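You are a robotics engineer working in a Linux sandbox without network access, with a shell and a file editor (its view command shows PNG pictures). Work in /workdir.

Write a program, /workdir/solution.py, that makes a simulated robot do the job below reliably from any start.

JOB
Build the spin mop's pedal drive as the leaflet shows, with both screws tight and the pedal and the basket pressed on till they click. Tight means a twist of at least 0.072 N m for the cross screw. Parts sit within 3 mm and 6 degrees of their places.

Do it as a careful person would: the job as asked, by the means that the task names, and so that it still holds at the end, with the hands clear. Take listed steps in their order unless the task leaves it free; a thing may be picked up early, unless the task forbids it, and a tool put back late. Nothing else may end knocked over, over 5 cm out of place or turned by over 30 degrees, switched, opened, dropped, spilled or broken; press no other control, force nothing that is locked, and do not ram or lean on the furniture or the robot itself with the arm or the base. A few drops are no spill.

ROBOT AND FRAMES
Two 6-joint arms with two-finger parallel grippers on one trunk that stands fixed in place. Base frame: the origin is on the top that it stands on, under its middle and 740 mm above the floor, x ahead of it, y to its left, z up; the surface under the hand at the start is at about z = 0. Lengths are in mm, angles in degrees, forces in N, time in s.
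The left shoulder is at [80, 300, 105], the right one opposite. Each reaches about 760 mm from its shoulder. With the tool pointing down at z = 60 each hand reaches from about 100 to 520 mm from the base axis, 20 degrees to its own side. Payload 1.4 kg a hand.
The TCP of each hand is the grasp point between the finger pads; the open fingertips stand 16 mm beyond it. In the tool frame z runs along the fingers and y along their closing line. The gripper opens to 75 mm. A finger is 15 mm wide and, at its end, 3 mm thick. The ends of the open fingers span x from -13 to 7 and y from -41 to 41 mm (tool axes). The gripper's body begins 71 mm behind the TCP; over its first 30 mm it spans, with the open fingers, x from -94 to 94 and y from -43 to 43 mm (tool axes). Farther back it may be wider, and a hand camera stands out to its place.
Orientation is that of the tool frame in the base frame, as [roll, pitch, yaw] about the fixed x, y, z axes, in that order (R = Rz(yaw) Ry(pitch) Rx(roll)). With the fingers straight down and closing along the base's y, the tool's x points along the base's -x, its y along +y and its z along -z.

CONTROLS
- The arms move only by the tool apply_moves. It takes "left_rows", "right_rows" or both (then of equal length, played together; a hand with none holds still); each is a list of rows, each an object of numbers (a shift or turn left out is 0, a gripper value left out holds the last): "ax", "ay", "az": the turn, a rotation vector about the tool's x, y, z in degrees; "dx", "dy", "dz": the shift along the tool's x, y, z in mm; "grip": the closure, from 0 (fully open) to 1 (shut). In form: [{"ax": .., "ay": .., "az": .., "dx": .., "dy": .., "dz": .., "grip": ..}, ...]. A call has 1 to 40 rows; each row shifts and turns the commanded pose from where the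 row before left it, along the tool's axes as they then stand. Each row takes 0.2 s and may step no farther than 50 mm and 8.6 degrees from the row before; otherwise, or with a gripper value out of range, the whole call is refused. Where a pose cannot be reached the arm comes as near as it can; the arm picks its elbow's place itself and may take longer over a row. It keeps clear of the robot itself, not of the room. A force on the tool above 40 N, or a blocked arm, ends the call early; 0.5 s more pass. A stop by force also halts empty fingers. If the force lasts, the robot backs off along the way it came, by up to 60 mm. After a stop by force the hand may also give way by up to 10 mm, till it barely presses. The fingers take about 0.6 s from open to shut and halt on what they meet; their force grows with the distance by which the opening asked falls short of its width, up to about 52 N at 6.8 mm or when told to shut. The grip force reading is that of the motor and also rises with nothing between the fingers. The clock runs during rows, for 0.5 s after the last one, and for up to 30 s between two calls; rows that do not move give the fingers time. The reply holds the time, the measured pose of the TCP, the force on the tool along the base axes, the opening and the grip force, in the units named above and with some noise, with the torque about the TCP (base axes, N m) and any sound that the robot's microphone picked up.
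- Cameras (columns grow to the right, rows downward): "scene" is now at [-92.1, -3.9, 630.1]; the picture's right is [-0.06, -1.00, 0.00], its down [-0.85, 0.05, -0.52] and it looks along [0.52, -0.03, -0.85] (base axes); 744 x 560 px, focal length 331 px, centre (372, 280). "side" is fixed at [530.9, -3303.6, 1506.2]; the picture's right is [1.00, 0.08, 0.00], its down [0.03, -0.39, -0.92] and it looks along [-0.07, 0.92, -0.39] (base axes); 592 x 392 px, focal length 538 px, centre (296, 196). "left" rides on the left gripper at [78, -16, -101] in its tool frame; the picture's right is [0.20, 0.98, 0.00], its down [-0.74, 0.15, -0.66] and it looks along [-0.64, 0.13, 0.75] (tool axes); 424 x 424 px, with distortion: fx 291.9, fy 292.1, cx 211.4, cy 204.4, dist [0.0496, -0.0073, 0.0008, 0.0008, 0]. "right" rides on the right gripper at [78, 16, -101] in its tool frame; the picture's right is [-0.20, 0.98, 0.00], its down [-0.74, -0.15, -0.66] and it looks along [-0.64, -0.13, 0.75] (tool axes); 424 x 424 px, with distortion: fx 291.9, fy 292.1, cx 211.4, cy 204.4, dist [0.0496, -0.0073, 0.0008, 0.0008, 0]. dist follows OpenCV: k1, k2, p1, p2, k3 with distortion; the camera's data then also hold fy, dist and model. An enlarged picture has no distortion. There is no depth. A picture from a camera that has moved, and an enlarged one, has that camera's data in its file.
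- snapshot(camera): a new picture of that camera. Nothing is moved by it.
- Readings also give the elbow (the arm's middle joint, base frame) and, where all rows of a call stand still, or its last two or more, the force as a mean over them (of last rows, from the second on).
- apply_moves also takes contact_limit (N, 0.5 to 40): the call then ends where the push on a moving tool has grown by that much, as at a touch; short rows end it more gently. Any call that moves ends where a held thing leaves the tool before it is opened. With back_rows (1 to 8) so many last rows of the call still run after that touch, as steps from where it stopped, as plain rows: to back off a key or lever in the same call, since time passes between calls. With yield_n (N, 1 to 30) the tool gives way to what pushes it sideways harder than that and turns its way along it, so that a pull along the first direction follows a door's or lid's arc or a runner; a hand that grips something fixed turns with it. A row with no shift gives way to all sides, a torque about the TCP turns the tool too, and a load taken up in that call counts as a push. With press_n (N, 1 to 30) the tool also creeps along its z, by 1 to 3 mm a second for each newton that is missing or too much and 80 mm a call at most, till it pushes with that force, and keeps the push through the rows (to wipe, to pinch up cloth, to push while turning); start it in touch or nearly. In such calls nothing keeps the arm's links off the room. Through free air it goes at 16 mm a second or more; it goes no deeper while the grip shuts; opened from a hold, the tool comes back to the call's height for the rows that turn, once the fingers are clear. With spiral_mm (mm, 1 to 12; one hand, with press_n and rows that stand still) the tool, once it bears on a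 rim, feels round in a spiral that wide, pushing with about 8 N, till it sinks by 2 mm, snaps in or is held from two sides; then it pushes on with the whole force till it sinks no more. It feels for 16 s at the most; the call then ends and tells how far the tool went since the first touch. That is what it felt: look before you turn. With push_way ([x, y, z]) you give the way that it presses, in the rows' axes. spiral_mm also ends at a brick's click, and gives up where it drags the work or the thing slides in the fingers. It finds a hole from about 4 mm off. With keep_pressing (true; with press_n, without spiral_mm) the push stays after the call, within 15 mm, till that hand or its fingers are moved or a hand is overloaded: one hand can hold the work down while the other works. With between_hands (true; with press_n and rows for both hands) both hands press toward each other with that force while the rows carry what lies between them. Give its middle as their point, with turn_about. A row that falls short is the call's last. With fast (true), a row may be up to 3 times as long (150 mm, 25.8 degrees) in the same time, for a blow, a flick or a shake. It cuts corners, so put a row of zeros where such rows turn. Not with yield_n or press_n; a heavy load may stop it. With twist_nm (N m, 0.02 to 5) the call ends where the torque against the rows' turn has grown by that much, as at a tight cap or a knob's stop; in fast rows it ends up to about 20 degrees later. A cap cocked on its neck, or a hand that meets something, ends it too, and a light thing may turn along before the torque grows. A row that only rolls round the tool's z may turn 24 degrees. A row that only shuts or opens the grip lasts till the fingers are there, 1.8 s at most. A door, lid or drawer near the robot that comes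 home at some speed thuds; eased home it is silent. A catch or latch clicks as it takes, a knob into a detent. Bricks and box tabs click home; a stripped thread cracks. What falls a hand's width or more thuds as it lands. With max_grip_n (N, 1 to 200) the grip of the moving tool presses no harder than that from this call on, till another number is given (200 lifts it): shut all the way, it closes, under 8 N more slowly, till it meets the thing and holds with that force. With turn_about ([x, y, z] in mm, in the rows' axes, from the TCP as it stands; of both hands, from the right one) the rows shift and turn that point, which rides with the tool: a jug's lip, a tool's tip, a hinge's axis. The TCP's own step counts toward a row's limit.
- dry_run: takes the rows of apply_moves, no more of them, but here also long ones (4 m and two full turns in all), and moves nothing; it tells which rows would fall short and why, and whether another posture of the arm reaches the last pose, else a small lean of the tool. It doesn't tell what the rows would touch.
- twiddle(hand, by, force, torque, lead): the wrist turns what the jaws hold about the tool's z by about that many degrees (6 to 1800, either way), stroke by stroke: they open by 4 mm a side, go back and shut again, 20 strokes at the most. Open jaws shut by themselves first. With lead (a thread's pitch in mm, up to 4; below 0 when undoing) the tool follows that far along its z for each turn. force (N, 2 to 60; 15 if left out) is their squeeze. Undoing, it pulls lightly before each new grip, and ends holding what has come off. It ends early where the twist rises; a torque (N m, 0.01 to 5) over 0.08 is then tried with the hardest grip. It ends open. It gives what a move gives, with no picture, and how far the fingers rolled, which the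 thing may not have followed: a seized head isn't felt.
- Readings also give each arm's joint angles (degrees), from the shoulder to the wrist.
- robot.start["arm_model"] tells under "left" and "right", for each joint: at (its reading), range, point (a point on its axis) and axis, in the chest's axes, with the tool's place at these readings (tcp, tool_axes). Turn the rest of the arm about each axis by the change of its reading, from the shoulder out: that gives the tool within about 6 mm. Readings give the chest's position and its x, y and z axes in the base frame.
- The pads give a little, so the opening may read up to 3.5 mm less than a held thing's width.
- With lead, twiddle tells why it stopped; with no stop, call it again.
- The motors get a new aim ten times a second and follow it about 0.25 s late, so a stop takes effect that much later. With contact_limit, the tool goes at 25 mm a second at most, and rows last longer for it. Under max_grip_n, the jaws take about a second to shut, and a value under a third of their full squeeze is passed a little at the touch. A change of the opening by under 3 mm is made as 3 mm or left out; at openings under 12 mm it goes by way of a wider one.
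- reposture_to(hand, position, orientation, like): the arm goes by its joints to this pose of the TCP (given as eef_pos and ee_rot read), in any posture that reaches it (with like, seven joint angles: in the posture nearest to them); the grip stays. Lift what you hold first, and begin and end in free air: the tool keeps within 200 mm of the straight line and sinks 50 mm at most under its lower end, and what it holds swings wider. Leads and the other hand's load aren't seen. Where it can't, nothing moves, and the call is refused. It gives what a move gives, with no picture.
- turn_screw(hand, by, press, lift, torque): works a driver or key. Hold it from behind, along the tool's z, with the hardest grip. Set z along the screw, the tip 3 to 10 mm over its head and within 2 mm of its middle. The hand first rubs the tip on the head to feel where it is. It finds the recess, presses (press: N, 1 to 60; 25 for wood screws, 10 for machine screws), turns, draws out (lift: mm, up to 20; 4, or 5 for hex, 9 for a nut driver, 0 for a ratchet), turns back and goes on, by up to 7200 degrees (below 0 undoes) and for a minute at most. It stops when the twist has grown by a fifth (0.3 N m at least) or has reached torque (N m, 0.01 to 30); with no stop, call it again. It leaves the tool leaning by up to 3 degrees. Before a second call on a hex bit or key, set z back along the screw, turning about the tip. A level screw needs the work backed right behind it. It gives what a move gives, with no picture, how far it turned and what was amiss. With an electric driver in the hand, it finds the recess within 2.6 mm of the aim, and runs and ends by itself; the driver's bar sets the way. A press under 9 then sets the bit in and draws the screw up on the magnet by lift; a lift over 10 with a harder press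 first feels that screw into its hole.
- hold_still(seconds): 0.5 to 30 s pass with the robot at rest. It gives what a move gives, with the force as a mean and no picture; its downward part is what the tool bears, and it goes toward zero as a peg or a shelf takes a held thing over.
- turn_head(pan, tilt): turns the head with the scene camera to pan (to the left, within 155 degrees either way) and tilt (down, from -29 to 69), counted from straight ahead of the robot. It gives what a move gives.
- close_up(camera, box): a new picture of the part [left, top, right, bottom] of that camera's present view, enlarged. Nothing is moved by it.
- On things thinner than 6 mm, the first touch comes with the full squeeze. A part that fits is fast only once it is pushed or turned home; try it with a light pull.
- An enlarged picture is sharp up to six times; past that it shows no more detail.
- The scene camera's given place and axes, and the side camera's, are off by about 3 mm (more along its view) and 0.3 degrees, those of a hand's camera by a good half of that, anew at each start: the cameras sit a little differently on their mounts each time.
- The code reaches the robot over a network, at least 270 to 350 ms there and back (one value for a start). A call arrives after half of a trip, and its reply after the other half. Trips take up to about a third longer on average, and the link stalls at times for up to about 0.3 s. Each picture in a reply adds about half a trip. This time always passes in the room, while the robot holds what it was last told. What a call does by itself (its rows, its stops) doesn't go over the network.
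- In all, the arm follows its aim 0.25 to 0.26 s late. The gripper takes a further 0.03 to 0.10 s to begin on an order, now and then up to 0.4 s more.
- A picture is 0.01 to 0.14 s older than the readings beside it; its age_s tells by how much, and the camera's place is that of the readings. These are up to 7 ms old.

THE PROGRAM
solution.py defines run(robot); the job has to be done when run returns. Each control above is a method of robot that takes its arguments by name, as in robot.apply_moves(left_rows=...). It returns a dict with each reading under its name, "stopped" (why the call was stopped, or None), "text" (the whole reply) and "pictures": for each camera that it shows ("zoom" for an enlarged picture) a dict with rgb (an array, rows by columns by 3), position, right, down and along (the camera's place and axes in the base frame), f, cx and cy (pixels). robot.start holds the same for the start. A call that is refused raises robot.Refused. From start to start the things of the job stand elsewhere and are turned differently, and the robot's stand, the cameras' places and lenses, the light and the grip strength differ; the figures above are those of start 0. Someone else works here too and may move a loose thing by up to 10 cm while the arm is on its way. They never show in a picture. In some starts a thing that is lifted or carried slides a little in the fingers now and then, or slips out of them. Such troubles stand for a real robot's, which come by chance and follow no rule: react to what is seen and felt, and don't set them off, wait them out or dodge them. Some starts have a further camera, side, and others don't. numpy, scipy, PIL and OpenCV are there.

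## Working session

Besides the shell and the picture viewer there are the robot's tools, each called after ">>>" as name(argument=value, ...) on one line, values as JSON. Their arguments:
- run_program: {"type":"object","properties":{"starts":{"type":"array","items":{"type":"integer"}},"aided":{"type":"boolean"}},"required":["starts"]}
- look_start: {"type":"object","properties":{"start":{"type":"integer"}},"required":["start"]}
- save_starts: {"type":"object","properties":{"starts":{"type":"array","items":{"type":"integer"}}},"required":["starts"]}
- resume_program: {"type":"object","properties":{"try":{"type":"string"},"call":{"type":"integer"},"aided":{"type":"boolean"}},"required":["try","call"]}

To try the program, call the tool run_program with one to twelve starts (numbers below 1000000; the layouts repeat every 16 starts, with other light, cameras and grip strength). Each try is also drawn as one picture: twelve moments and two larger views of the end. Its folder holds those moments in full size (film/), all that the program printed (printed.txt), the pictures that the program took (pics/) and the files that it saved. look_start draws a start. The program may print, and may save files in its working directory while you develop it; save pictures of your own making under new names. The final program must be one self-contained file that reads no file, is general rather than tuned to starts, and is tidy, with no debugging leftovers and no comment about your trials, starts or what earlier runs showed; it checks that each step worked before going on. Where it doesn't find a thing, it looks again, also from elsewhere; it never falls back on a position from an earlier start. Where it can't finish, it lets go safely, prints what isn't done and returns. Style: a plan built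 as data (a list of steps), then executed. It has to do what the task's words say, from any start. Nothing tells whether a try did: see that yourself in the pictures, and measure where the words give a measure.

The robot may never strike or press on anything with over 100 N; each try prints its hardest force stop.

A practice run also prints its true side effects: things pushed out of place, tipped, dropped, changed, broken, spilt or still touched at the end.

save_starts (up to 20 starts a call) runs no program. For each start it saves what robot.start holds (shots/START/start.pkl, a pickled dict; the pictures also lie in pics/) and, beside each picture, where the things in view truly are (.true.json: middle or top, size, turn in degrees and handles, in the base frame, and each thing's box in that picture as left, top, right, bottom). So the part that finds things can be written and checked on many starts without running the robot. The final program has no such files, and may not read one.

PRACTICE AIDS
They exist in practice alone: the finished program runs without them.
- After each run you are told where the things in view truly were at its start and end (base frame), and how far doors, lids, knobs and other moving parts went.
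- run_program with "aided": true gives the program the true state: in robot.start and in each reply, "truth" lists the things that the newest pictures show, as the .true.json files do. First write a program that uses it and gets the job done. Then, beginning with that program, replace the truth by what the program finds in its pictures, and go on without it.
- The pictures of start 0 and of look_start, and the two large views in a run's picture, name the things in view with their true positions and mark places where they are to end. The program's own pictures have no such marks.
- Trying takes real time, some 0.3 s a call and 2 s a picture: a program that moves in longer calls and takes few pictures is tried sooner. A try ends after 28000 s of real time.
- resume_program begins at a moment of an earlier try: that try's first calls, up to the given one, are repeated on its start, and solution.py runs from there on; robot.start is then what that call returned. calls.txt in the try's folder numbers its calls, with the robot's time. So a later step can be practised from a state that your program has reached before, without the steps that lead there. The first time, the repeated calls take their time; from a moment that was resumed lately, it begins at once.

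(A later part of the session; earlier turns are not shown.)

```bash
cd /workdir && ls && ls src dev runs && wc -l src/* && cat src/a_base.py src/b_kin.py
```

```text
dev
k0.py
mont.py
old
pics
runs
shots
solution.py
src
start0
dev:
ba.py
bp.py
cal.pkl
cal.py
e1.py
e2.py
e3.py
e4.py
geo.py
kc.py
kc2.py
kin0.py
lib.py
parts.pkl
parts.py
parts2.pkl
parts2.py
parts3.pkl
parts3.py
poses.pkl
poses2.pkl
s1.py
s2.py
s3.py
s4.py
s5.py
s6.py
s7.py
s8.py
util.py

runs:
002_start3
003_start3
004_start0
005_start0
005_start10
005_start2
005_start7
006_start0
006_start3
006_start7
006_start9
007_start0
007_start3
007_start9
008_start3
009_start16
009_start17
009_start18
009_start19
009_start20
009_start21
009_start22
009_start23

src:
a_base.py
b_kin.py
c_shape.py
e_see.py
  112 src/a_base.py
   58 src/b_kin.py
  124 src/c_shape.py
  254 src/e_see.py
  548 total
"""Builds the spin mop's pedal drive with two arms, a head camera and two hand cameras.

Things are found by fitting their edges in the pictures. The same fits calibrate the arms as the work goes on.
Lengths are in mm and angles in radians, unless a name or a comment says otherwise.
"""
from dataclasses import dataclass, field
from functools import cached_property
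from itertools import count, product

import cv2
import numpy as np
from numpy import cos, degrees, pi, radians, sin
from numpy.linalg import norm
from scipy.ndimage import gaussian_filter1d
from scipy.spatial.transform import Rotation


class Trouble(Exception):
    """Something did not work out; the text says what."""


# ---------------------------------------------------------------- poses

X, Y, UP = np.eye(3)


def turn(axis, angle):
    """Rotation matrices about x, y or z (0, 1, 2), for one angle or an array of them."""
    R = np.zeros(np.shape(angle) + (3, 3))
    i, j = (axis + 1) % 3, (axis + 2) % 3
    R[..., axis, axis] = 1
    R[..., i, i] = R[..., j, j] = cos(angle)
    R[..., j, i], R[..., i, j] = sin(angle), -sin(angle)
    return R


def pose(rot=np.eye(3), at=(0, 0, 0)):
    T = np.zeros(np.broadcast_shapes(np.shape(rot)[:-2], np.shape(at)[:-1]) + (4, 4))
    T[..., :3, :3], T[..., :3, 3], T[..., 3, 3] = rot, at, 1
    return T


def shift(x=0.0, y=0.0, z=0.0):
    return pose(at=np.stack(np.broadcast_arrays(x, y, z), -1))


def spin(angle, axis=2):
    return pose(turn(axis, angle))


def flat(x, y, yaw):
    return shift(x, y) @ spin(yaw)


def raised(T, height):
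    return shift(z=height) @ T


def inv(T):
    back = T[..., :3, :3].swapaxes(-1, -2)
    return pose(back, -(back @ T[..., :3, 3:])[..., 0])


def carry(T, points):
    points = np.asarray(points, float)
    return points @ T[..., :3, :3].swapaxes(-1, -2) + (T[..., None, :3, 3] if points.ndim > 1 else T[..., :3, 3])


def unit(v):
    return v / (norm(v, axis=-1, keepdims=True) + 1e-12)


def wrap(angle, period=2 * pi):
    return (angle + period / 2) % period - period / 2


def yaw_of(T):
    return np.arctan2(T[..., 1, 0] - T[..., 0, 1], T[..., 0, 0] + T[..., 1, 1])


def lean_of(T):
    return np.arccos(np.clip(T[..., 2, 2], -1, 1))


def levelled(T):
    return flat(T[0, 3], T[1, 3], yaw_of(T))


def from_twist(x):
    """The pose for a shift x[:3] and a rotation vector x[3:]."""
    return pose(cv2.Rodrigues(np.array(x[3:6], float))[0], x[:3])


def to_twist(T):
    return np.concatenate([T[..., :3, 3], Rotation.from_matrix(T[..., :3, :3]).as_rotvec()], -1)


def blend(A, B, share):
    return A @ from_twist(to_twist(inv(A) @ B) * share)


def adjoint(T):
    """Turns a twist in the frame T into the same twist in the frame that T is given in."""
    R = T[:3, :3]
    return np.block([[R, np.cross(T[:3, 3], R.T).T], [np.zeros((3, 3)), R]])


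def doubt(shifts, turns):
    """Standard deviations of a twist, from mm and degrees."""
    return np.r_[np.broadcast_to(shifts, 3), radians(np.broadcast_to(turns, 3))]


# ---------------------------------------------------------------- the arms' kinematics
# Joints: base yaw, shoulder, elbow, wrist pitch, wrist swing, roll. All zero: upper arm up, forearm level, tool down.

SIDES = {"left": 1, "right": -1}
DOWN = np.diag([-1.0, 1.0, -1.0])
UPPER_ARM, FOREARM, WRIST_DROP = 264.0, np.array([245.0, 0.0, 60.0]), 74.0
WRIST_TO_TCP = np.array([-44.0, 0.0, -166.3])
LINKS = np.array([[0, 0, 105], [20, 0, 0], [0, 0, UPPER_ARM], FOREARM, [0, 0, -WRIST_DROP], [0, 0, 0]])
AXES = (2, 1, 1, 1, 0, 2)
LOWEST, HIGHEST = radians([-148, -88, -88, -178, -88, -118]), radians([148, 118, 85, -2, 88, 118])


def foot_of(hand):
    return shift(60, 300 * SIDES[hand])


def chain(foot, q):
    """The frames of the six joints and of the tool, for one posture or an array of them."""
    frames = [foot]
    for j in range(6):
        frames.append(frames[-1] @ pose(turn(AXES[j], q[..., j]), LINKS[j]))
    return frames[1:] + [frames[-1] @ pose(DOWN, WRIST_TO_TCP)]


def solve_joints(foot, tool):
    """The elbow-up posture for tool poses; not a number where they are too far away."""
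    local = inv(foot) @ tool
    R = local[..., :3, :3] @ DOWN
    wrist = local[..., :3, 3] - R @ WRIST_TO_TCP - LINKS[0]
    yaw = np.arctan2(wrist[..., 1], wrist[..., 0])
    M = turn(2, -yaw) @ R
    pitch = np.arctan2(M[..., 0, 2], M[..., 2, 2])
    out = np.hypot(wrist[..., 0], wrist[..., 1]) - LINKS[1, 0] + WRIST_DROP * sin(pitch)
    up = wrist[..., 2] + WRIST_DROP * cos(pitch)
    span = np.hypot(out, up)
    with np.errstate(invalid="ignore"):
        shoulder = np.arctan2(out, up) - np.arccos((UPPER_ARM ** 2 + span ** 2 - FOREARM @ FOREARM) / (2 * UPPER_ARM * span))
    elbow = wrap(np.arctan2(out - UPPER_ARM * sin(shoulder), up - UPPER_ARM * cos(shoulder))
                 - np.arctan2(FOREARM[0], FOREARM[2]) - shoulder)
    return np.stack([yaw, shoulder, elbow, pitch - shoulder - elbow, -np.arcsin(M[..., 1, 2].clip(-1, 1)),
                     np.arctan2(M[..., 1, 0], M[..., 1, 1])], -1)


def leeway(q):
    """How far postures stay from the joints' ends and from a stretched elbow; below zero where they cannot be had."""
    margins = np.concatenate([q - LOWEST, HIGHEST - q, q[..., 2:3] + radians(66)], -1)
    return np.nan_to_num(margins.min(-1), nan=-1.0)


def read_pose(reply, hand):
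    return pose(Rotation.from_euler("xyz", reply[hand + "_ee_rot"], degrees=True).as_matrix(), reply[hand + "_eef_pos"])


def picture_pose(picture):
    u, _, v = np.linalg.svd(np.array([picture["right"], picture["down"], picture["along"]], float).T)
    return pose(u @ v, picture["position"])
```

```bash
cd /workdir && cat src/c_shape.py src/e_see.py
```

```text
# ---------------------------------------------------------------- shapes and their edges

SHARP, SMOOTH, OPENING, WIRE = range(4)


class Solid:
    """A convex prism or frustum between two counter-clockwise outlines."""

    def __init__(self, low, high, z0, z1, sides=SHARP, edged=True, frame=np.eye(4)):
        n = len(low)
        a, b = carry(frame, np.c_[low, np.full(n, z0)]), carry(frame, np.c_[high, np.full(n, z1)])
        nxt, up = (np.arange(n) + 1) % n, frame[:3, 2]
        faces = unit(np.cross(a[nxt] - a + b[nxt] - b, b - a))
        self.corners = np.r_[a, b]
        self.normals = np.r_[faces, [up, -up]]
        self.offsets = (self.normals @ self.corners.T).max(1)
        self.centre = self.corners.mean(0)
        self.radius = norm(self.corners - self.centre, axis=1).max()
        self.edges = []
        for i in range(n if edged else 0):
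            self.edges += [(a[i], a[nxt[i]], faces[i], -up, SHARP), (b[i], b[nxt[i]], faces[i], up, SHARP),
                           (a[i], b[i], faces[i - 1], faces[i], sides)]

    def contains(self, points):
        return (points @ self.normals.T < self.offsets).all(1)

    def hides(self, points, ways):
        """Whether the ray from each point along its way meets the solid."""
        gap, rate = self.offsets - points @ self.normals.T, ways @ self.normals.T
        t = gap / np.where(np.abs(rate) < 1e-9, 1e-9, rate)
        return np.where(rate <= -1e-9, t, 0).max(1) < np.where(rate > -1e-9, t, np.inf).min(1) - 0.02


def rect(x0, x1, y0, y1):
    return np.array([[x0, y0], [x1, y0], [x1, y1], [x0, y1]], float)


def square(half):
    return rect(-half, half, -half, half)


def bevelled(half_x, half_y, bevel):
    x, y = half_x - bevel, half_y - bevel
    half = np.array([[x, -half_y], [half_x, -y], [half_x, y], [x, half_y]])
    return np.r_[half, -half]


def ring(x, y, r, n=24):
    a = np.arange(n) * 2 * pi / n
    return np.c_[x + r * cos(a), y + r * sin(a)]


def box(x0, x1, y0, y1, z0, z1, **options):
    return Solid(rect(x0, x1, y0, y1), rect(x0, x1, y0, y1), z0, z1, **options)


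def cone(x, y, r0, r1, z0, z1, n=24, **options):
    return Solid(ring(x, y, r0, n), ring(x, y, r1, n), z0, z1, SMOOTH, **options)


def tooth(root, tip, widths=(2.1, 1.8, 0.7)):
    """The outline of a tooth along +x, from its half widths at the root, the middle and the tip."""
    xs = [root - 0.6, (root + tip) / 2, tip]
    return np.array([[x, -w] for x, w in zip(xs, widths)] + [[x, w] for x, w in zip(xs[::-1], widths[::-1])])


def gear(teeth, z0, z1, phase=0.0):
    """A spur gear of module 2.5 with a tooth at the angle 'phase'."""
    root, tip = 1.25 * teeth - 2.85, 1.25 * teeth + 2.35
    outline = tooth(root, tip)
    return [cone(0, 0, root, root, z0, z1, 48)] + [
        Solid(outline, outline, z0, z1, frame=spin(phase + 2 * pi * k / teeth)) for k in range(teeth)]


def hole(x, y, z, r, n=24):
    """The edges of a round opening in a top face."""
    p = np.c_[ring(x, y, r, n), np.full(n, z)]
    return [(p[i - 1], p[i], unit([x, y, z] - (p[i - 1] + p[i]) / 2), UP, OPENING) for i in range(n)]


def wire(path, radius):
    """The two outlines of a round wire along a path."""
    return [(a, b, side * radius * UP, UP, WIRE) for a, b in zip(path, path[1:]) for side in (1, -1)]


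class Shape:
    """A thing as a union of convex solids, with points spread along its edges; 'grain' is their spacing."""

    def __init__(self, solids, colour, grain, lines=()):
        self.solids, self.colour, self.grain, self.lines = solids, colour, grain, list(lines)
        self.corners = np.concatenate([s.corners for s in solids] + [line[:2] for line in lines])
        self.centre = (self.corners.min(0) + self.corners.max(0)) / 2
        self.radius = norm(self.corners - self.centre, axis=1).max()
        self.centres, self.radii = np.reshape([s.centre for s in solids], (-1, 3)), np.array([s.radius for s in solids])

    def spread(self, edges):
        rows = []
        for a, b, n1, n2, kind in edges:
            n = max(1, round(norm(b - a) / self.grain))
            rows.append(np.c_[a + np.outer((np.arange(n) + 0.5) / n, b - a), np.tile(np.r_[unit(b - a), n1, n2, kind], (n, 1))])
        return np.concatenate(rows + [np.zeros((0, 13))])

    @cached_property
    def marks(self):
        """Of each edge point: its place, its tangent, the normals of its two faces and its kind."""
        rows = self.spread([edge for solid in self.solids for edge in solid.edges])
        n1, n2 = rows[:, 6:9], rows[:, 9:12]
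        buried = np.zeros(len(rows), bool)
        for way, solid in product((n1 - 0.5 * n2, n2 - 0.5 * n1, n1 + n2), self.solids):
            buried |= solid.contains(rows[:, :3] + 0.05 * way)
        rows = np.r_[rows[~buried], self.spread(self.lines)]
        return rows[:, :3], rows[:, 3:6], rows[:, 6:9], rows[:, 9:12], rows[:, 12]

    def hides(self, points, ways):
        hidden = np.zeros(len(points), bool)
        along = ways @ self.centres.T - (points * ways).sum(1)[:, None]
        apart = (points ** 2).sum(1)[:, None] - 2 * points @ self.centres.T + (self.centres ** 2).sum(1)
        near = (apart - along ** 2 < self.radii ** 2) & (along > -self.radii)
        for k in np.flatnonzero(near.any(0)):
            rays = np.flatnonzero(near[:, k] & ~hidden)
            hidden[rays] = self.solids[k].hides(points[rays], ways[rays])
        return hidden


# ---------------------------------------------------------------- pictures

def tint(colour, rgb):
    """How much white-balanced pixels (the table is 1, 1, 1) look like the colour, from 0 to 1."""
    r, g, b = rgb[..., 0], rgb[..., 1], rgb[..., 2]
    level = (r + g + b) / 3 + 0.05
    pale = np.clip((0.5 - (rgb.max(-1) - rgb.min(-1)) / level) / 0.2, 0, 1)
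    if colour == "teal":
        value = (np.minimum(g, b + 0.1 * level) - r - 1.5 * np.maximum(0, b - g - 0.12 * level)) / level / 0.55
    elif colour == "yellow":
        value = (np.minimum(r, g / 0.8) - b) / level / 0.9 * np.clip((g / (r + 0.01) - 0.66) / 0.08, 0, 1)
    elif colour == "wood":
        value = (r - b) / level / 0.55 * np.clip((g / (r + 0.01) - 0.48) / 0.08, 0, 1)
    elif colour == "red":
        value = (r - 1.35 * np.maximum(g, b)) / level / 0.7
    elif colour == "blue":
        value = (b - np.maximum(r, 1.15 * g)) / level / 0.45
    elif colour == "black":
        value = (0.85 - level) / 0.4 * pale
    else:
        value = (level - 0.85) / 0.6 * pale
    return np.clip(value, 0, 1)


def sample(image, pixels):
    """Bilinear values of the image at a grid of pixels."""
    grid = pixels.astype(np.float32)
    return cv2.remap(image, grid[..., 0], grid[..., 1], cv2.INTER_LINEAR, borderMode=cv2.BORDER_REPLICATE)


def blurred(image, sigma):
    return cv2.GaussianBlur(image, (0, 0), sigma)


def slopes(image):
    return [cv2.Sobel(image, cv2.CV_32F, 1 - k, k, scale=1 / 8) for k in (0, 1)]


class View:
    """An undistorted picture with its lens; 'pose' is the best guess of where the camera stood."""

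    def __init__(self, picture, where, white=None, covers=()):
        self.raw = picture["rgb"]
        self.f, self.centre = float(picture["f"]), np.array([picture["cx"], picture["cy"]]) - 0.5
        self.size = np.array(self.raw.shape[1::-1])
        self.pose, self.covers = where, covers
        self.white = self.table_colour() if white is None else white
        self.rgb = self.raw.astype(np.float32) / self.white.astype(np.float32)
        self.tints, self.levels = {}, {}

    def table_colour(self):
        """The commonest grey that is not dark."""
        pixels = cv2.blur(self.raw, (5, 5))[::4, ::4].reshape(-1, 3).astype(float)
        grey = pixels[(np.ptp(pixels, axis=1) < 0.22 * pixels.mean(1)) & (pixels.mean(1) > 75)]
        return np.median(grey, axis=0) if len(grey) > 50 else np.full(3, 135.0)

    @cached_property
    def grain(self):
        """The slope that mere noise gives."""
        return float(np.median(norm(np.dstack(slopes(blurred(self.rgb, 0.9)))[::3, ::3], axis=2)))

    @cached_property
    def free(self):
        """The pixels that none of the covering outlines (the robot's own body) takes."""
        mask = np.ones(self.raw.shape[:2], np.uint8)
        for points in self.covers:
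            ahead = points[points[:, 2] > 10]
            if len(ahead) > 2:
                cv2.fillConvexPoly(mask, cv2.convexHull(self.pixel(ahead).clip(-2e4, 2e4).round().astype(np.int32)), 0)
        return mask

    def tinted(self, colour):
        if colour not in self.tints:
            self.tints[colour] = tint(colour, blurred(self.rgb, 0.7))
        return self.tints[colour]

    def features(self, colour, scale):
        """At a reduced scale: the edges' direction (as a doubled angle) and the slope of the tint."""
        if (colour, scale) not in self.levels:
            small = cv2.resize(self.rgb, None, fx=scale, fy=scale, interpolation=cv2.INTER_AREA)
            gx, gy = slopes(blurred(small, 0.6))
            strength = (gx * gx + gy * gy).sum(2)
            layers = [layer.sum(2) / (strength + 0.04 ** 2) for layer in (gx * gx - gy * gy, 2 * gx * gy)]
            layers += [-3 * g for g in slopes(tint(colour, small))] if colour else [0 * strength] * 2
            free = cv2.resize(self.free, small.shape[1::-1], interpolation=cv2.INTER_NEAREST)
            self.levels[colour, scale] = blurred(np.dstack(layers) * free[..., None], 0.7)
        return self.levels[colour, scale]

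    def pixel(self, local):
        return self.centre + self.f * local[..., :2] / np.maximum(local[..., 2:], 1.0)

    def project(self, points):
        return self.pixel(carry(inv(self.pose), points))

    def rays(self, pixels):
        offsets = (np.asarray(pixels, float) - self.centre) / self.f
        return np.concatenate([offsets, np.ones_like(offsets[..., :1])], -1) @ self.pose[:3, :3].T

    def on_level(self, pixels, z):
        ways = self.rays(pixels)
        return self.pose[:3, 3] + ways * ((z - self.pose[2, 3]) / np.minimum(ways[..., 2:], -1e-3))

    def shows(self, pixels, margin=3):
        column, row = np.moveaxis(pixels.round().clip(0, self.size - 1).astype(int), -1, 0)
        return ((pixels > margin) & (pixels < self.size - 1 - margin)).all(-1) & (self.free[row, column] > 0)


class Edges:
    """The edge points of a shape at the pose T that a view shows, given other things that may hide them."""

    def __init__(self, view, shape, T, others=(), most=500):
        self.view, self.shape = view, shape
        points, tangents, n1, n2, kind = shape.marks
        eye = carry(inv(T), view.pose[:3, 3])
        ways = unit(eye - points)
        f1, f2 = (n1 * ways).sum(1), (n2 * ways).sum(1)
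        contour = np.where(kind == WIRE, True, (f1 * f2 < 0) & (kind != OPENING))
        use = contour | np.where(kind == OPENING, f2 > 0.2, (f1 > 0) & (f2 > 0) & (kind == SHARP))
        use &= np.abs((tangents * ways).sum(1)) < 0.97
        pick = np.flatnonzero(use)
        pick = pick[np.linspace(0, len(pick) - 1, min(len(pick), 3 * most)).astype(int)]
        points, tangents, n1, n2, kind, ways, contour = (x[pick] for x in (points, tangents, n1, n2, kind, ways, contour))
        outward = unit(np.cross(tangents, ways))
        outward *= np.sign(np.where(kind == WIRE, n1[:, 2], (outward * (n1 + n2)).sum(1)) + 1e-9)[:, None]
        points = points + outward * np.abs(n1[:, 2:]) * (kind == WIRE)[:, None]
        lifted = points + 0.12 * outward * contour[:, None] + 0.3 * ways
        shown = ~shape.hides(lifted, ways)
        whole = shown.sum()
        shown &= view.shows(view.project(carry(T, points)))
        for other, place in others:
            into = inv(place) @ T
            shown[shown] = ~other.hides(carry(into, lifted[shown]), ways[shown] @ into[:3, :3].T)
        self.share = shown.sum() / max(whole, 1)
        keep = np.flatnonzero(shown)
        keep = keep[np.linspace(0, len(keep) - 1, min(len(keep), most)).astype(int)]
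        self.index = pick[keep]
        self.points, self.tangents, self.outward = points[keep], tangents[keep], outward[keep]
        gap = 0.2 + 2.5 * norm(eye - shape.centre) / view.f
        self.outline = contour[keep] & ~shape.hides(self.points + gap * self.outward + 60 * ways[keep], -ways[keep])

    def drawn(self, local):
        """Pixels and outward normals of the points, with the shape at this pose in the camera's frame."""
        at = self.view.pixel(carry(local, self.points))
        along = self.view.pixel(carry(local, self.points + 0.1 * self.tangents)) - at
        normal = unit(along[:, ::-1] * [1, -1])
        out = self.view.pixel(carry(local, self.points + 0.1 * self.outward)) - at
        return at, normal * np.sign((normal * out).sum(1) + 1e-12)[:, None]

    def search(self, local, reach):
        """Looks along each point's normal for the picture's edge: its pixel, the normal and a weight."""
        at, normal = self.drawn(local)
        steps = np.arange(-np.ceil(reach) - 4, np.ceil(reach) + 4.1, 0.5)
        line = at[:, None] + normal[:, None] * steps[:, None]
        side = (normal[:, ::-1] * [1, -1])[:, None]
        colours = sum(sample(self.view.rgb, line + k * side) for k in (-1, 0, 1)) / 3
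        slope = norm(gaussian_filter1d(colours, 1.6, axis=1, order=1), axis=2) * 2
        score = slope / (slope + 0.12)
        if self.shape.colour:
            own = sample(self.view.tinted(self.shape.colour), line)
            inner, outer = np.roll(own, 5, 1), np.roll(own, -5, 1)
            change = np.clip(inner - outer, 0, 1)
            score *= np.where(self.outline[:, None], 0.15 + 0.85 * change, 0.1 + 0.4 * np.maximum(inner, outer))
        peak = (slope >= np.roll(slope, 1, 1)) & (slope > np.roll(slope, -1, 1)) & (np.abs(steps) <= reach)
        best = np.argmax(score * peak * np.exp(-0.5 * (steps / (0.7 * reach)) ** 2), axis=1).clip(1, len(steps) - 2)
        rows = np.arange(len(at))
        left, mid, right = slope[rows, best - 1], slope[rows, best], slope[rows, best + 1]
        offset = steps[best] + 0.25 * np.clip((right - left) / np.maximum(2 * mid - left - right, 1e-6), -2, 2)
        found = at + normal * offset[:, None]
        clear = peak[rows, best] & (mid > max(0.012, 2.2 * min(self.view.grain, 0.015))) & self.view.shows(found, 2)
        return found, normal, score[rows, best] * clear

    def terms(self, local, found, normal, weight, spread):
        """Normal equations for a twist of the shape in its own frame, and the points' misses in pixels."""
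        p = carry(local, self.points)
        miss = ((found - self.view.pixel(p)) * normal).sum(1)
        pull = np.c_[normal, -(normal * p[:, :2]).sum(1) / p[:, 2]] * (self.view.f / p[:, 2:]) @ local[:3, :3]
        J = np.c_[pull, np.cross(self.points, pull)]
        w = weight * np.clip(1 - (miss / spread) ** 2, 0, 1) ** 2
        return (J.T * w) @ J, J.T @ (w * miss), miss


@dataclass
class Fit:
    """A shape fitted to a picture: its pose, the share of its outline and of all its edges that the picture
    bears out, the share of them that is in sight, and the information on the pose."""
    view: View
    pose: np.ndarray
    outline: float = 0.0
    edges: float = 0.0
    share: float = 0.0
    information: np.ndarray = field(default_factory=lambda: np.zeros((6, 6)))

    def __post_init__(self):
        self.local = inv(self.view.pose) @ self.pose
        self.merit = (self.outline + self.edges) / 2


def fit(view, shape, start, spread, reach, others=()):
    """Refines a pose on the edges. 'spread' is the start's doubt along and about the base's axes;
    'reach' is how far, in mm, the edges are sought at first."""
    into = adjoint(pose(start[:3, :3], -start[:3, :3] @ shape.centre))
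    stiffness = into.T @ np.diag(1 / spread ** 2) @ into
    T = start
    for stage, share in enumerate((1, 0.7, 0.45, 0.25, 0.12, 0, 0)):
        if stage in (0, 2, 5):
            edges = Edges(view, shape, T, others)
            if len(edges.points) < 12:
                return Fit(view, start)
        local = inv(view.pose) @ T
        pixels = max(2.5, min(45, share * reach * view.f / max(carry(local, shape.centre)[2], 50)))
        found, normal, weight = edges.search(local, pixels)
        trust = min(1, 150 / len(weight)) / (0.15 * pixels) ** 2
        for narrow in (1.6, 1.0, 0.7):
            H, push, miss = edges.terms(inv(view.pose) @ T, found, normal, weight * trust, narrow * pixels)
            T = T @ from_twist(np.linalg.solve(H + stiffness, push - stiffness @ to_twist(inv(start) @ T)))
    borne = (np.abs(miss) < 1.3) & (weight > 0.03)
    outline = (borne & (weight > 0.05))[edges.outline].mean() if edges.outline.sum() > 12 else borne.mean()
    return Fit(view, T, outline, borne.mean(), edges.share, H)


def sweep(view, shape, T, reach, others=(), level=True):
    """Slides the shape's edges over the picture by up to 'reach' mm. Gives the best score and the pose there,
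    at the same height or, if not 'level', at the same distance."""
    edges = Edges(view, shape, T, others, 250)
    if len(edges.points) < 12:
        return 0.0, T
    local = inv(view.pose) @ T
    middle = carry(local, shape.centre)
    scale = 2 ** (np.round(2 * np.log2(min(1, max(middle[2], 50) / (view.f * shape.grain * 0.8)))) / 2)
    at, normal = edges.drawn(local)
    at = ((at + 0.5) * scale - 0.5).round().astype(int)
    low, span = at.min(0), int(reach * view.f / max(middle[2], 50) * scale) + 1
    template = np.zeros((*(at.max(0) - low + 1)[::-1], 4), np.float32)
    nx, ny = normal.T
    np.add.at(template, tuple((at - low).T[::-1]), np.c_[nx * nx - ny * ny, 2 * nx * ny, normal * edges.outline[:, None]])
    window = cv2.warpAffine(view.features(shape.colour, scale), np.float32([[1, 0, span - low[0]], [0, 1, span - low[1]]]),
                            (template.shape[1] + 2 * span, template.shape[0] + 2 * span), flags=cv2.INTER_NEAREST)
    _, score, _, best = cv2.minMaxLoc(cv2.matchTemplate(window, template, cv2.TM_CCORR) / len(at))
    pixel, centre = view.pixel(middle) + (np.array(best) - span) / scale, carry(T, shape.centre)
    there = view.on_level(pixel, centre[2]) if level else view.pose[:3, 3] + view.rays(pixel) * middle[2]
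    return score, pose(at=there - centre) @ T


def locate(view, shape, starts, reach, spread, others=(), level=True, tries=3):
    """The best fit of a shape from several start poses, each of which may be off by 'reach' mm."""
    swept = sorted((sweep(view, shape, T, reach, others, level) for T in starts), key=lambda s: -s[0])
    if reach > 15:
        near = starts[0][:3, 3] * 0 + carry(swept[0][1], shape.centre)
        swept = [sweep(view, shape, pose(at=near - carry(T, shape.centre)) @ T, 0.3 * shape.radius + 3, others, level) for T in starts]
        swept.sort(key=lambda s: -s[0])
    fits = [fit(view, shape, T, spread, 1.5 * shape.grain + 0.03 * shape.radius, others) for _, T in swept[:tries]]
    return max(fits, key=lambda f: f.merit)
```

View /workdir/start0/pics/000_scene.png

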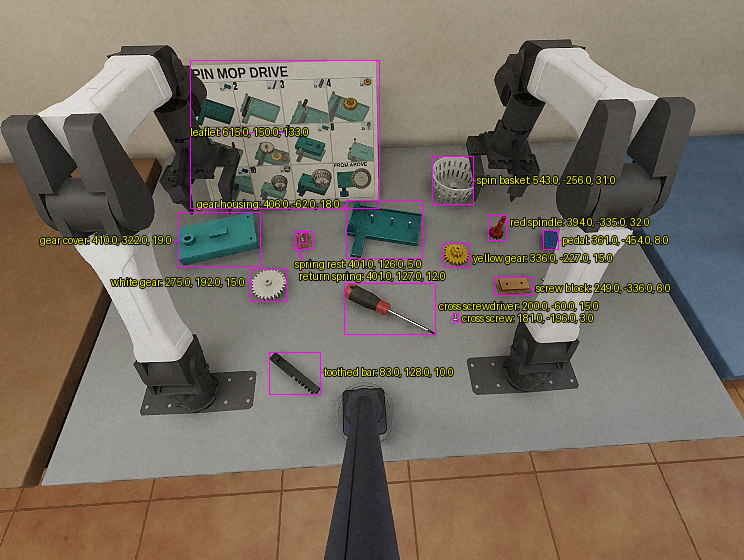

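```bash
cd /workdir && cat dev/util.py dev/lib.py && cat dev/e4.py && ls pics | head -80 && cat shots/0/pics/000_scene.true.json | head -c 2500
```

```text
import pickle, numpy as np, cv2
from PIL import Image
def sheet(ims,out,cols=3,scale=1.0,labels=None):
    ims=[np.ascontiguousarray(i) for i in ims]
    if scale!=1: ims=[cv2.resize(i,None,fx=scale,fy=scale,interpolation=cv2.INTER_AREA if scale<1 else cv2.INTER_CUBIC) for i in ims]
    h=max(i.shape[0] for i in ims); w=max(i.shape[1] for i in ims); rows=(len(ims)+cols-1)//cols
    W=np.zeros((rows*h,cols*w,3),np.uint8)
    for k,i in enumerate(ims):
        i=i.copy()
        if labels: cv2.putText(i,str(labels[k]),(4,14),0,.5,(255,255,0),1)
        W[(k//cols)*h:(k//cols)*h+i.shape[0],(k%cols)*w:(k%cols)*w+i.shape[1]]=i
    Image.fromarray(W).save('/workdir/pics/'+out)
def load(n): return pickle.load(open(f'/workdir/runs/{n}/log.pkl','rb'))
import glob,pickle,time,sys
sys.path.insert(0,'/workdir/dev')
for _f in sorted(glob.glob('/workdir/src/[a-y]_*.py')): exec(compile(open(_f).read(),_f,'exec'))
from util import sheet, load
np.set_printoptions(precision=2,suppress=True,linewidth=170)
def picpose(p):
    R=np.array([p['right'],p['down'],p['along']]).T; u,_,v=np.linalg.svd(R); return pose(u@v,p['position'])
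def overlay(view,items,others=(),scale=2):
    im=cv2.resize(view.raw,None,fx=scale,fy=scale,interpolation=cv2.INTER_CUBIC)
    for shape,T in items:
        e=Edges(view,shape,T,others,2500)
        if not len(e.points): continue
        at,_=e.drawn(inv(view.pose)@T)
        for a,o in zip(((at+.5)*scale-.5).round().astype(int),e.outline):
            cv2.circle(im,tuple(map(int,a)),1 if scale>1.5 else 0,(255,0,255) if o else (255,255,0),-1)
    return im
import pickle
def run(robot):
    out=dict(start=robot.start,sets=[]); truth=[]; last=dict(robot.start)
    def tiles():
        T=[]
        for j in range(3):
            for i in range(3):
                r=robot.close_up(camera='scene',box=[i*248,j*560/3,(i+1)*248,(j+1)*560/3]); T.append(r['pictures']['zoom']); truth.extend(r.get('truth',[]))
        r=robot.close_up(camera='scene',box=[0,0,744,560])
        out['sets'].append(dict(read={k:v for k,v in last.items() if k not in('pictures','text')},tiles=T,full=r['pictures']['zoom']))
    tiles()
    q={h:solve_joints(foot_of(h),read_pose(last,h)) for h in SIDES}
    def go(goal):
        rows={}
        for h in SIDES:
            P=chain(foot_of(h),q[h]+(goal[h]-q[h])*np.linspace(0,1,19)[:,None])[-1]; x=to_twist(inv(P[:-1])@P[1:])
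            rows[h+'_rows']=[dict(zip(['dx','dy','dz','ax','ay','az'],map(float,np.r_[t[:3],degrees(t[3:])]))) for t in x]; q[h]=goal[h]
        last.update(robot.apply_moves(**rows)); print(last['stopped'],last['left_eef_pos'])
    go({h:np.r_[q[h][0],radians([-35,25,-25,0,0])] for h in SIDES})
    tiles()
    out['truth']=truth
    pickle.dump(out,open('log.pkl','wb'))
a.png
b.png
c.png
m0.png
m1.png
m2.png
m3.png
{"time_s": 0.0, "things": [{"name": "gear housing", "centre": [406.0, -62.0, 18.0], "size": [172.0, 152.0, 36.0], "yaw": -104.0, "tilt": 0, "foot_top_z": [0.0, 36.0], "box": [346, 200, 422, 258]}, {"name": "toothed bar", "centre": [83.0, 128.0, 10.0], "size": [17.0, 114.0, 19.0], "yaw": 140.0, "tilt": 0, "foot_top_z": [0.0, 19.0], "box": [269, 352, 320, 394]}, {"name": "return spring", "centre": [401.0, 127.0, 12.0], "size": [12.0, 12.0, 29.0], "yaw": 106.0, "tilt": 90, "foot_top_z": [5.0, 19.0], "box": [299, 232, 306, 243]}, {"name": "yellow gear", "centre": [336.0, -227.0, 15.0], "size": [60.0, 59.0, 29.0], "yaw": -73.0, "tilt": 0, "foot_top_z": [0.0, 29.0], "box": [443, 243, 469, 267]}, {"name": "red spindle", "centre": [394.0, -335.0, 32.0], "size": [34.0, 34.0, 64.0], "yaw": -108.0, "tilt": 0, "foot_top_z": [0.0, 64.0], "box": [488, 215, 506, 240]}, {"name": "white gear", "centre": [275.0, 192.0, 15.0], "size": [74.0, 74.0, 29.0], "yaw": 54.0, "tilt": 0, "foot_top_z": [0.0, 29.0], "box": [251, 269, 287, 301]}, {"name": "gear cover", "centre": [410.0, 322.0, 19.0], "size": [172.0, 94.0, 38.0], "yaw": 103.0, "tilt": 0, "foot_top_z": [0.0, 38.0], "box": [178, 212, 260, 266]}, {"name": "cross screw", "centre": [181.0, -196.0, 3.0], "size": [9.0, 9.0, 18.0], "yaw": -71.0, "tilt": 80, "foot_top_z": [-4.0, 11.0], "box": [453, 313, 458, 322]}, {"name": "spin basket",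 "centre": [543.0, -256.0, 31.0], "size": [124.0, 124.0, 62.0], "yaw": 88.0, "tilt": 0, "foot_top_z": [0.0, 62.0], "box": [432, 156, 473, 204]}, {"name": "pedal", "centre": [361.0, -454.0, 8.0], "size": [50.0, 32.0, 16.0], "yaw": -17.0, "tilt": 0, "foot_top_z": [0.0, 16.0], "box": [543, 230, 558, 249]}, {"name": "screw block", "centre": [249.0, -336.0, 6.0], "size": [72.0, 40.0, 11.0], "yaw": -90.0, "tilt": 0, "foot_top_z": [0.0, 11.0], "box": [494, 277, 532, 295]}, {"name": "spring rest", "centre": [401.0, 126.0, 5.0], "size": [32.0, 44.0, 9.0], "yaw": -74.0, "tilt": 0, "foot_top_z": [0.0, 9.0], "box": [295, 231, 312, 249]}, {"name": "leaflet", "centre": [615.0, 150.0, 133.0], "size": [420.0, 193.0, 265.0], "yaw": -90.0, "tilt": 0, "foot_top_z": [0.0, 265.0], "box": [190, 60, 379, 208]}, {"name": "cross screwdriver", "centre": [200.0, -60.0, 15.0], "size": [204.0, 34.0, 31.0], "yaw": -121.0, "tilt": 0, "foot_top_z": [0.0, 31.0], "handles": [[229.0, -12.0, 15.0]], "box": [344, 283, 435, 334]}]}
```

```bash
cd /workdir && cat dev/parts3.py | head -120; cat dev/kc2.py | head -120
```

```text
from parts import *
from parts import Sh
def pedal(P):
    L,W,c,e=P['L'],P['W'],P['c'],P['e']
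    def o(L,W,c): return np.array([[L-c,-W],[L,-W+c],[L,W-c],[L-c,W],[-L+c,W],[-L,W-c],[-L,-W+c],[-L+c,-W]])
    s=[Solid(o(L-e,W-e,c*.6),o(L,W,c),P['z0'],P['z0']+e),Solid(o(L,W,c),o(L,W,c),P['z0']+e,P['z2']-e),Solid(o(L,W,c),o(L-e,W-e,c*.6),P['z2']-e,P['z2'])]
    s+=[box(-P['rl'],P['rl'],k*P['dy']-P['rw'],k*P['dy']+P['rw'],P['z2'],P['z3']) for k in (-1.5,-.5,.5,1.5)]
    return Sh(s,'blue',1.0)
pedal.P=dict(L=25,W=16,c=1.5,z0=9,z2=15,e=1.4,rl=20.3,dy=6,rw=1.25,z3=16)
def basket(P):
    n=40; a=np.tan(pi/n)
    seg=lambda r:np.array([[r-P['t'],-(r-P['t'])*a],[r,-r*a],[r,r*a],[r-P['t'],(r-P['t'])*a]])
    s=[Solid(seg(P['r0']),seg(P['r1']),0,P['h'],smooth=True,frame=flat(0,0,2*pi*k/n)) for k in range(n)]
    s+=[cone(0,0,P['r0'],P['r0'],0,P['fl'],n,edged=False),box(-P['a'],P['a'],-P['a'],P['a'],P['fl'],P['hz'])]
    return Sh(s,'white',2)
basket.P=dict(r0=48,r1=62,h=62,t=2.4,fl=3,a=7,hz=20)
def rest(P):
    s=[box(-P['W'],P['W'],-P['L'],P['L'],0,P['h'])]+[box(*sorted([k*P['a'],k*P['b']]),-P['l'],P['l'],P['h'],P['h2']) for k in(1,-1)]
    return Sh(s,'wood',1.0)
rest.P=dict(W=16,L=22,h=6,a=6.5,b=9.5,l=20,h2=9)
LIE=pose(ry(radians(80)),(0,0,0))
def screw(P):
    F=pose(ry(radians(80)),(0,0,3.3))@shift(z=-9)
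    s=[cone(0,0,P['rt'],P['r'],P['z0'],P['z0']+P['c'],16,frame=F),cone(0,0,P['r'],P['r'],P['z0']+P['c'],P['z1'],16,frame=F),cone(0,0,P['R'],P['R'],P['z1'],P['z2'],20,frame=F),cone(0,0,P['R'],P['R2'],P['z2'],P['z3'],20,frame=F)]
    return Sh(s,None,.5)
screw.P=dict(rt=1.7,r=2.5,c=.8,z0=0,z1=14,R=4.3,z2=17,R2=3.3,z3=18)
def start2(v,S,T0,yaws,o,col=True):
    c=[fit([v],S,T0@flat(0,0,radians(a)),[2,2,.7,.3,.3,4],3,o) for a in yaws]; f=max(c,key=lambda f:f.agreement)
    return fit([v],S,f.pose,[2,2,1,.3,.3,2],1.5,o)
if __name__=='__main__':
  ims=[];lab=[];res={}
  for tag,name,b,yaws,fix in [('pedal','pedal',pedal,[0],['z3','c','e','L']),('spin basket','spin basket',basket,[0,45],['h','fl']),('return spring','spring rest',rest,[0,90],['L']),('cross screw','cross screw',screw,[0,90,180,270],['z0','c'])]:
    P=b.P
    for rep in range(2):
        S=b(P); items=[]
        for run in RUNS:
            V,tr=cviews(run,tag)
            if name not in tr: continue
            T0=tpose(tr[name])
            for v in V[1::2]:
                o=fingers(v); f=start2(v,S,T0,yaws,o); items.append([v,f.pose,o]); v.T0=T0
        P=bundle(b,P,items,[k for k in P if k not in fix],4,reach=(7,5,4,3) if rep<1 else (3,3,2.5,2.5),spread=[2,2,.7,.2,.2,2],prior=1) 
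    S=b(P); res[tag]=P
    for k,(v,T,o) in enumerate(items):
        f=fit([v],S,T,[3,3,1,.5,.5,2],1,o); x=to_twist(inv(v.T0)@f.pose)
        print('   ',v.run[4:],v.l['cam'],round(f.agreement,2),(f.pose-v.T0)[:3,3],degrees(x[3:]))
        if k in (0,1,3,4,len(items)-1): ims.append(overlay(v,[(S,f.pose)],[],1)); lab.append(v.run[4:])
  sheet(ims,'a.png',5,.9,lab); pickle.dump(res,open('parts3.pkl','wb'))
from kc import *
res.update({k:v for k,v in pickle.load(open('parts.pkl','rb')).items() if isinstance(k,tuple)})
TAGS=['gear housing','gear cover','red spindle','toothed bar']
D={}
for run in RUNS if 0 else ['007_start0','007_start3','007_start9']:
    D[run]=[]
    for k,tag in enumerate(TAGS):
        V,tr=views(run,tag)
        for v in V:
            h=v.l['cam']
            if h=='scene' or (run,v.i) not in res: continue
            M=data[run,h][0]; q=kin0.ik(h,v.pose@inv(M)); T0=tpose(tr[tag],(0,29) if k==0 else (0,0))
            if k==2: T0=T0@flat(0,0,radians(-15))
            D[run].append((k,h,M,q,grav(h,q),q-v.l['cmd'][h],res[run,v.i],T0))
def model(mode,show=False):
  for run in D:
    n=42
    def resid(x,full=False):
        out=[]
        for k,h,M,q,g,lag,loc,T0 in D[run]:
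            a=['left','right'].index(h); y=x[12+a*n:12+(a+1)*n]
            dq=y[:6]+y[6:12]*g*('sag' in mode)+y[18:24]*q*('gain' in mode)+y[24:30]*np.tanh(degrees(lag)/.15)
            B=shift(60,300*kin0.SIDE[h],0); B=B@from_twist(np.r_[y[30:33],radians(y[33:35]),0]*('base' in mode))@inv(B)
            C=B@chain(h,q+radians(dq))[0]@M@from_twist(np.r_[y[12:15],radians(y[15:18])])
            O=T0@flat(x[3*k],x[3*k+1],radians(x[3*k+2]))
            e=to_twist(inv(O)@C@loc); out.append(np.r_[O[:3,:3]@e[:3]/.5,degrees(e[3:])/.15]*(1 if k<2 else .4))
        out=np.array(out)
        if full: return out*[.5,.5,.5,.15,.15,.15]
        out=out.ravel(); out=out/(1+out**2/4)**.25
        return np.r_[out,x/np.r_[[PR,PR,PR]*4,([3]*6+[1,.3,.3,1,1,1]+[2,2,2,.2,.2,.2]+[2]*6+[.2]*6+[5,5,5,1,1,1]+[1]*6)*2]]
    s=least_squares(resid,np.zeros(12+2*n)); r=resid(s.x,True)
    print(mode,run,'cost',round(s.cost),'res',1.48*np.median(np.abs(r),0),'obj',s.x[:12])
    for a in range(2):
        y=s.x[12+a*n:12+(a+1)*n]; print('    off',y[:6],*(['sag',y[6:12]] if 'sag' in mode else []),*(['gain',y[18:24]] if 'gain' in mode else []),*(['base',y[30:35]] if 'base' in mode else []))
```

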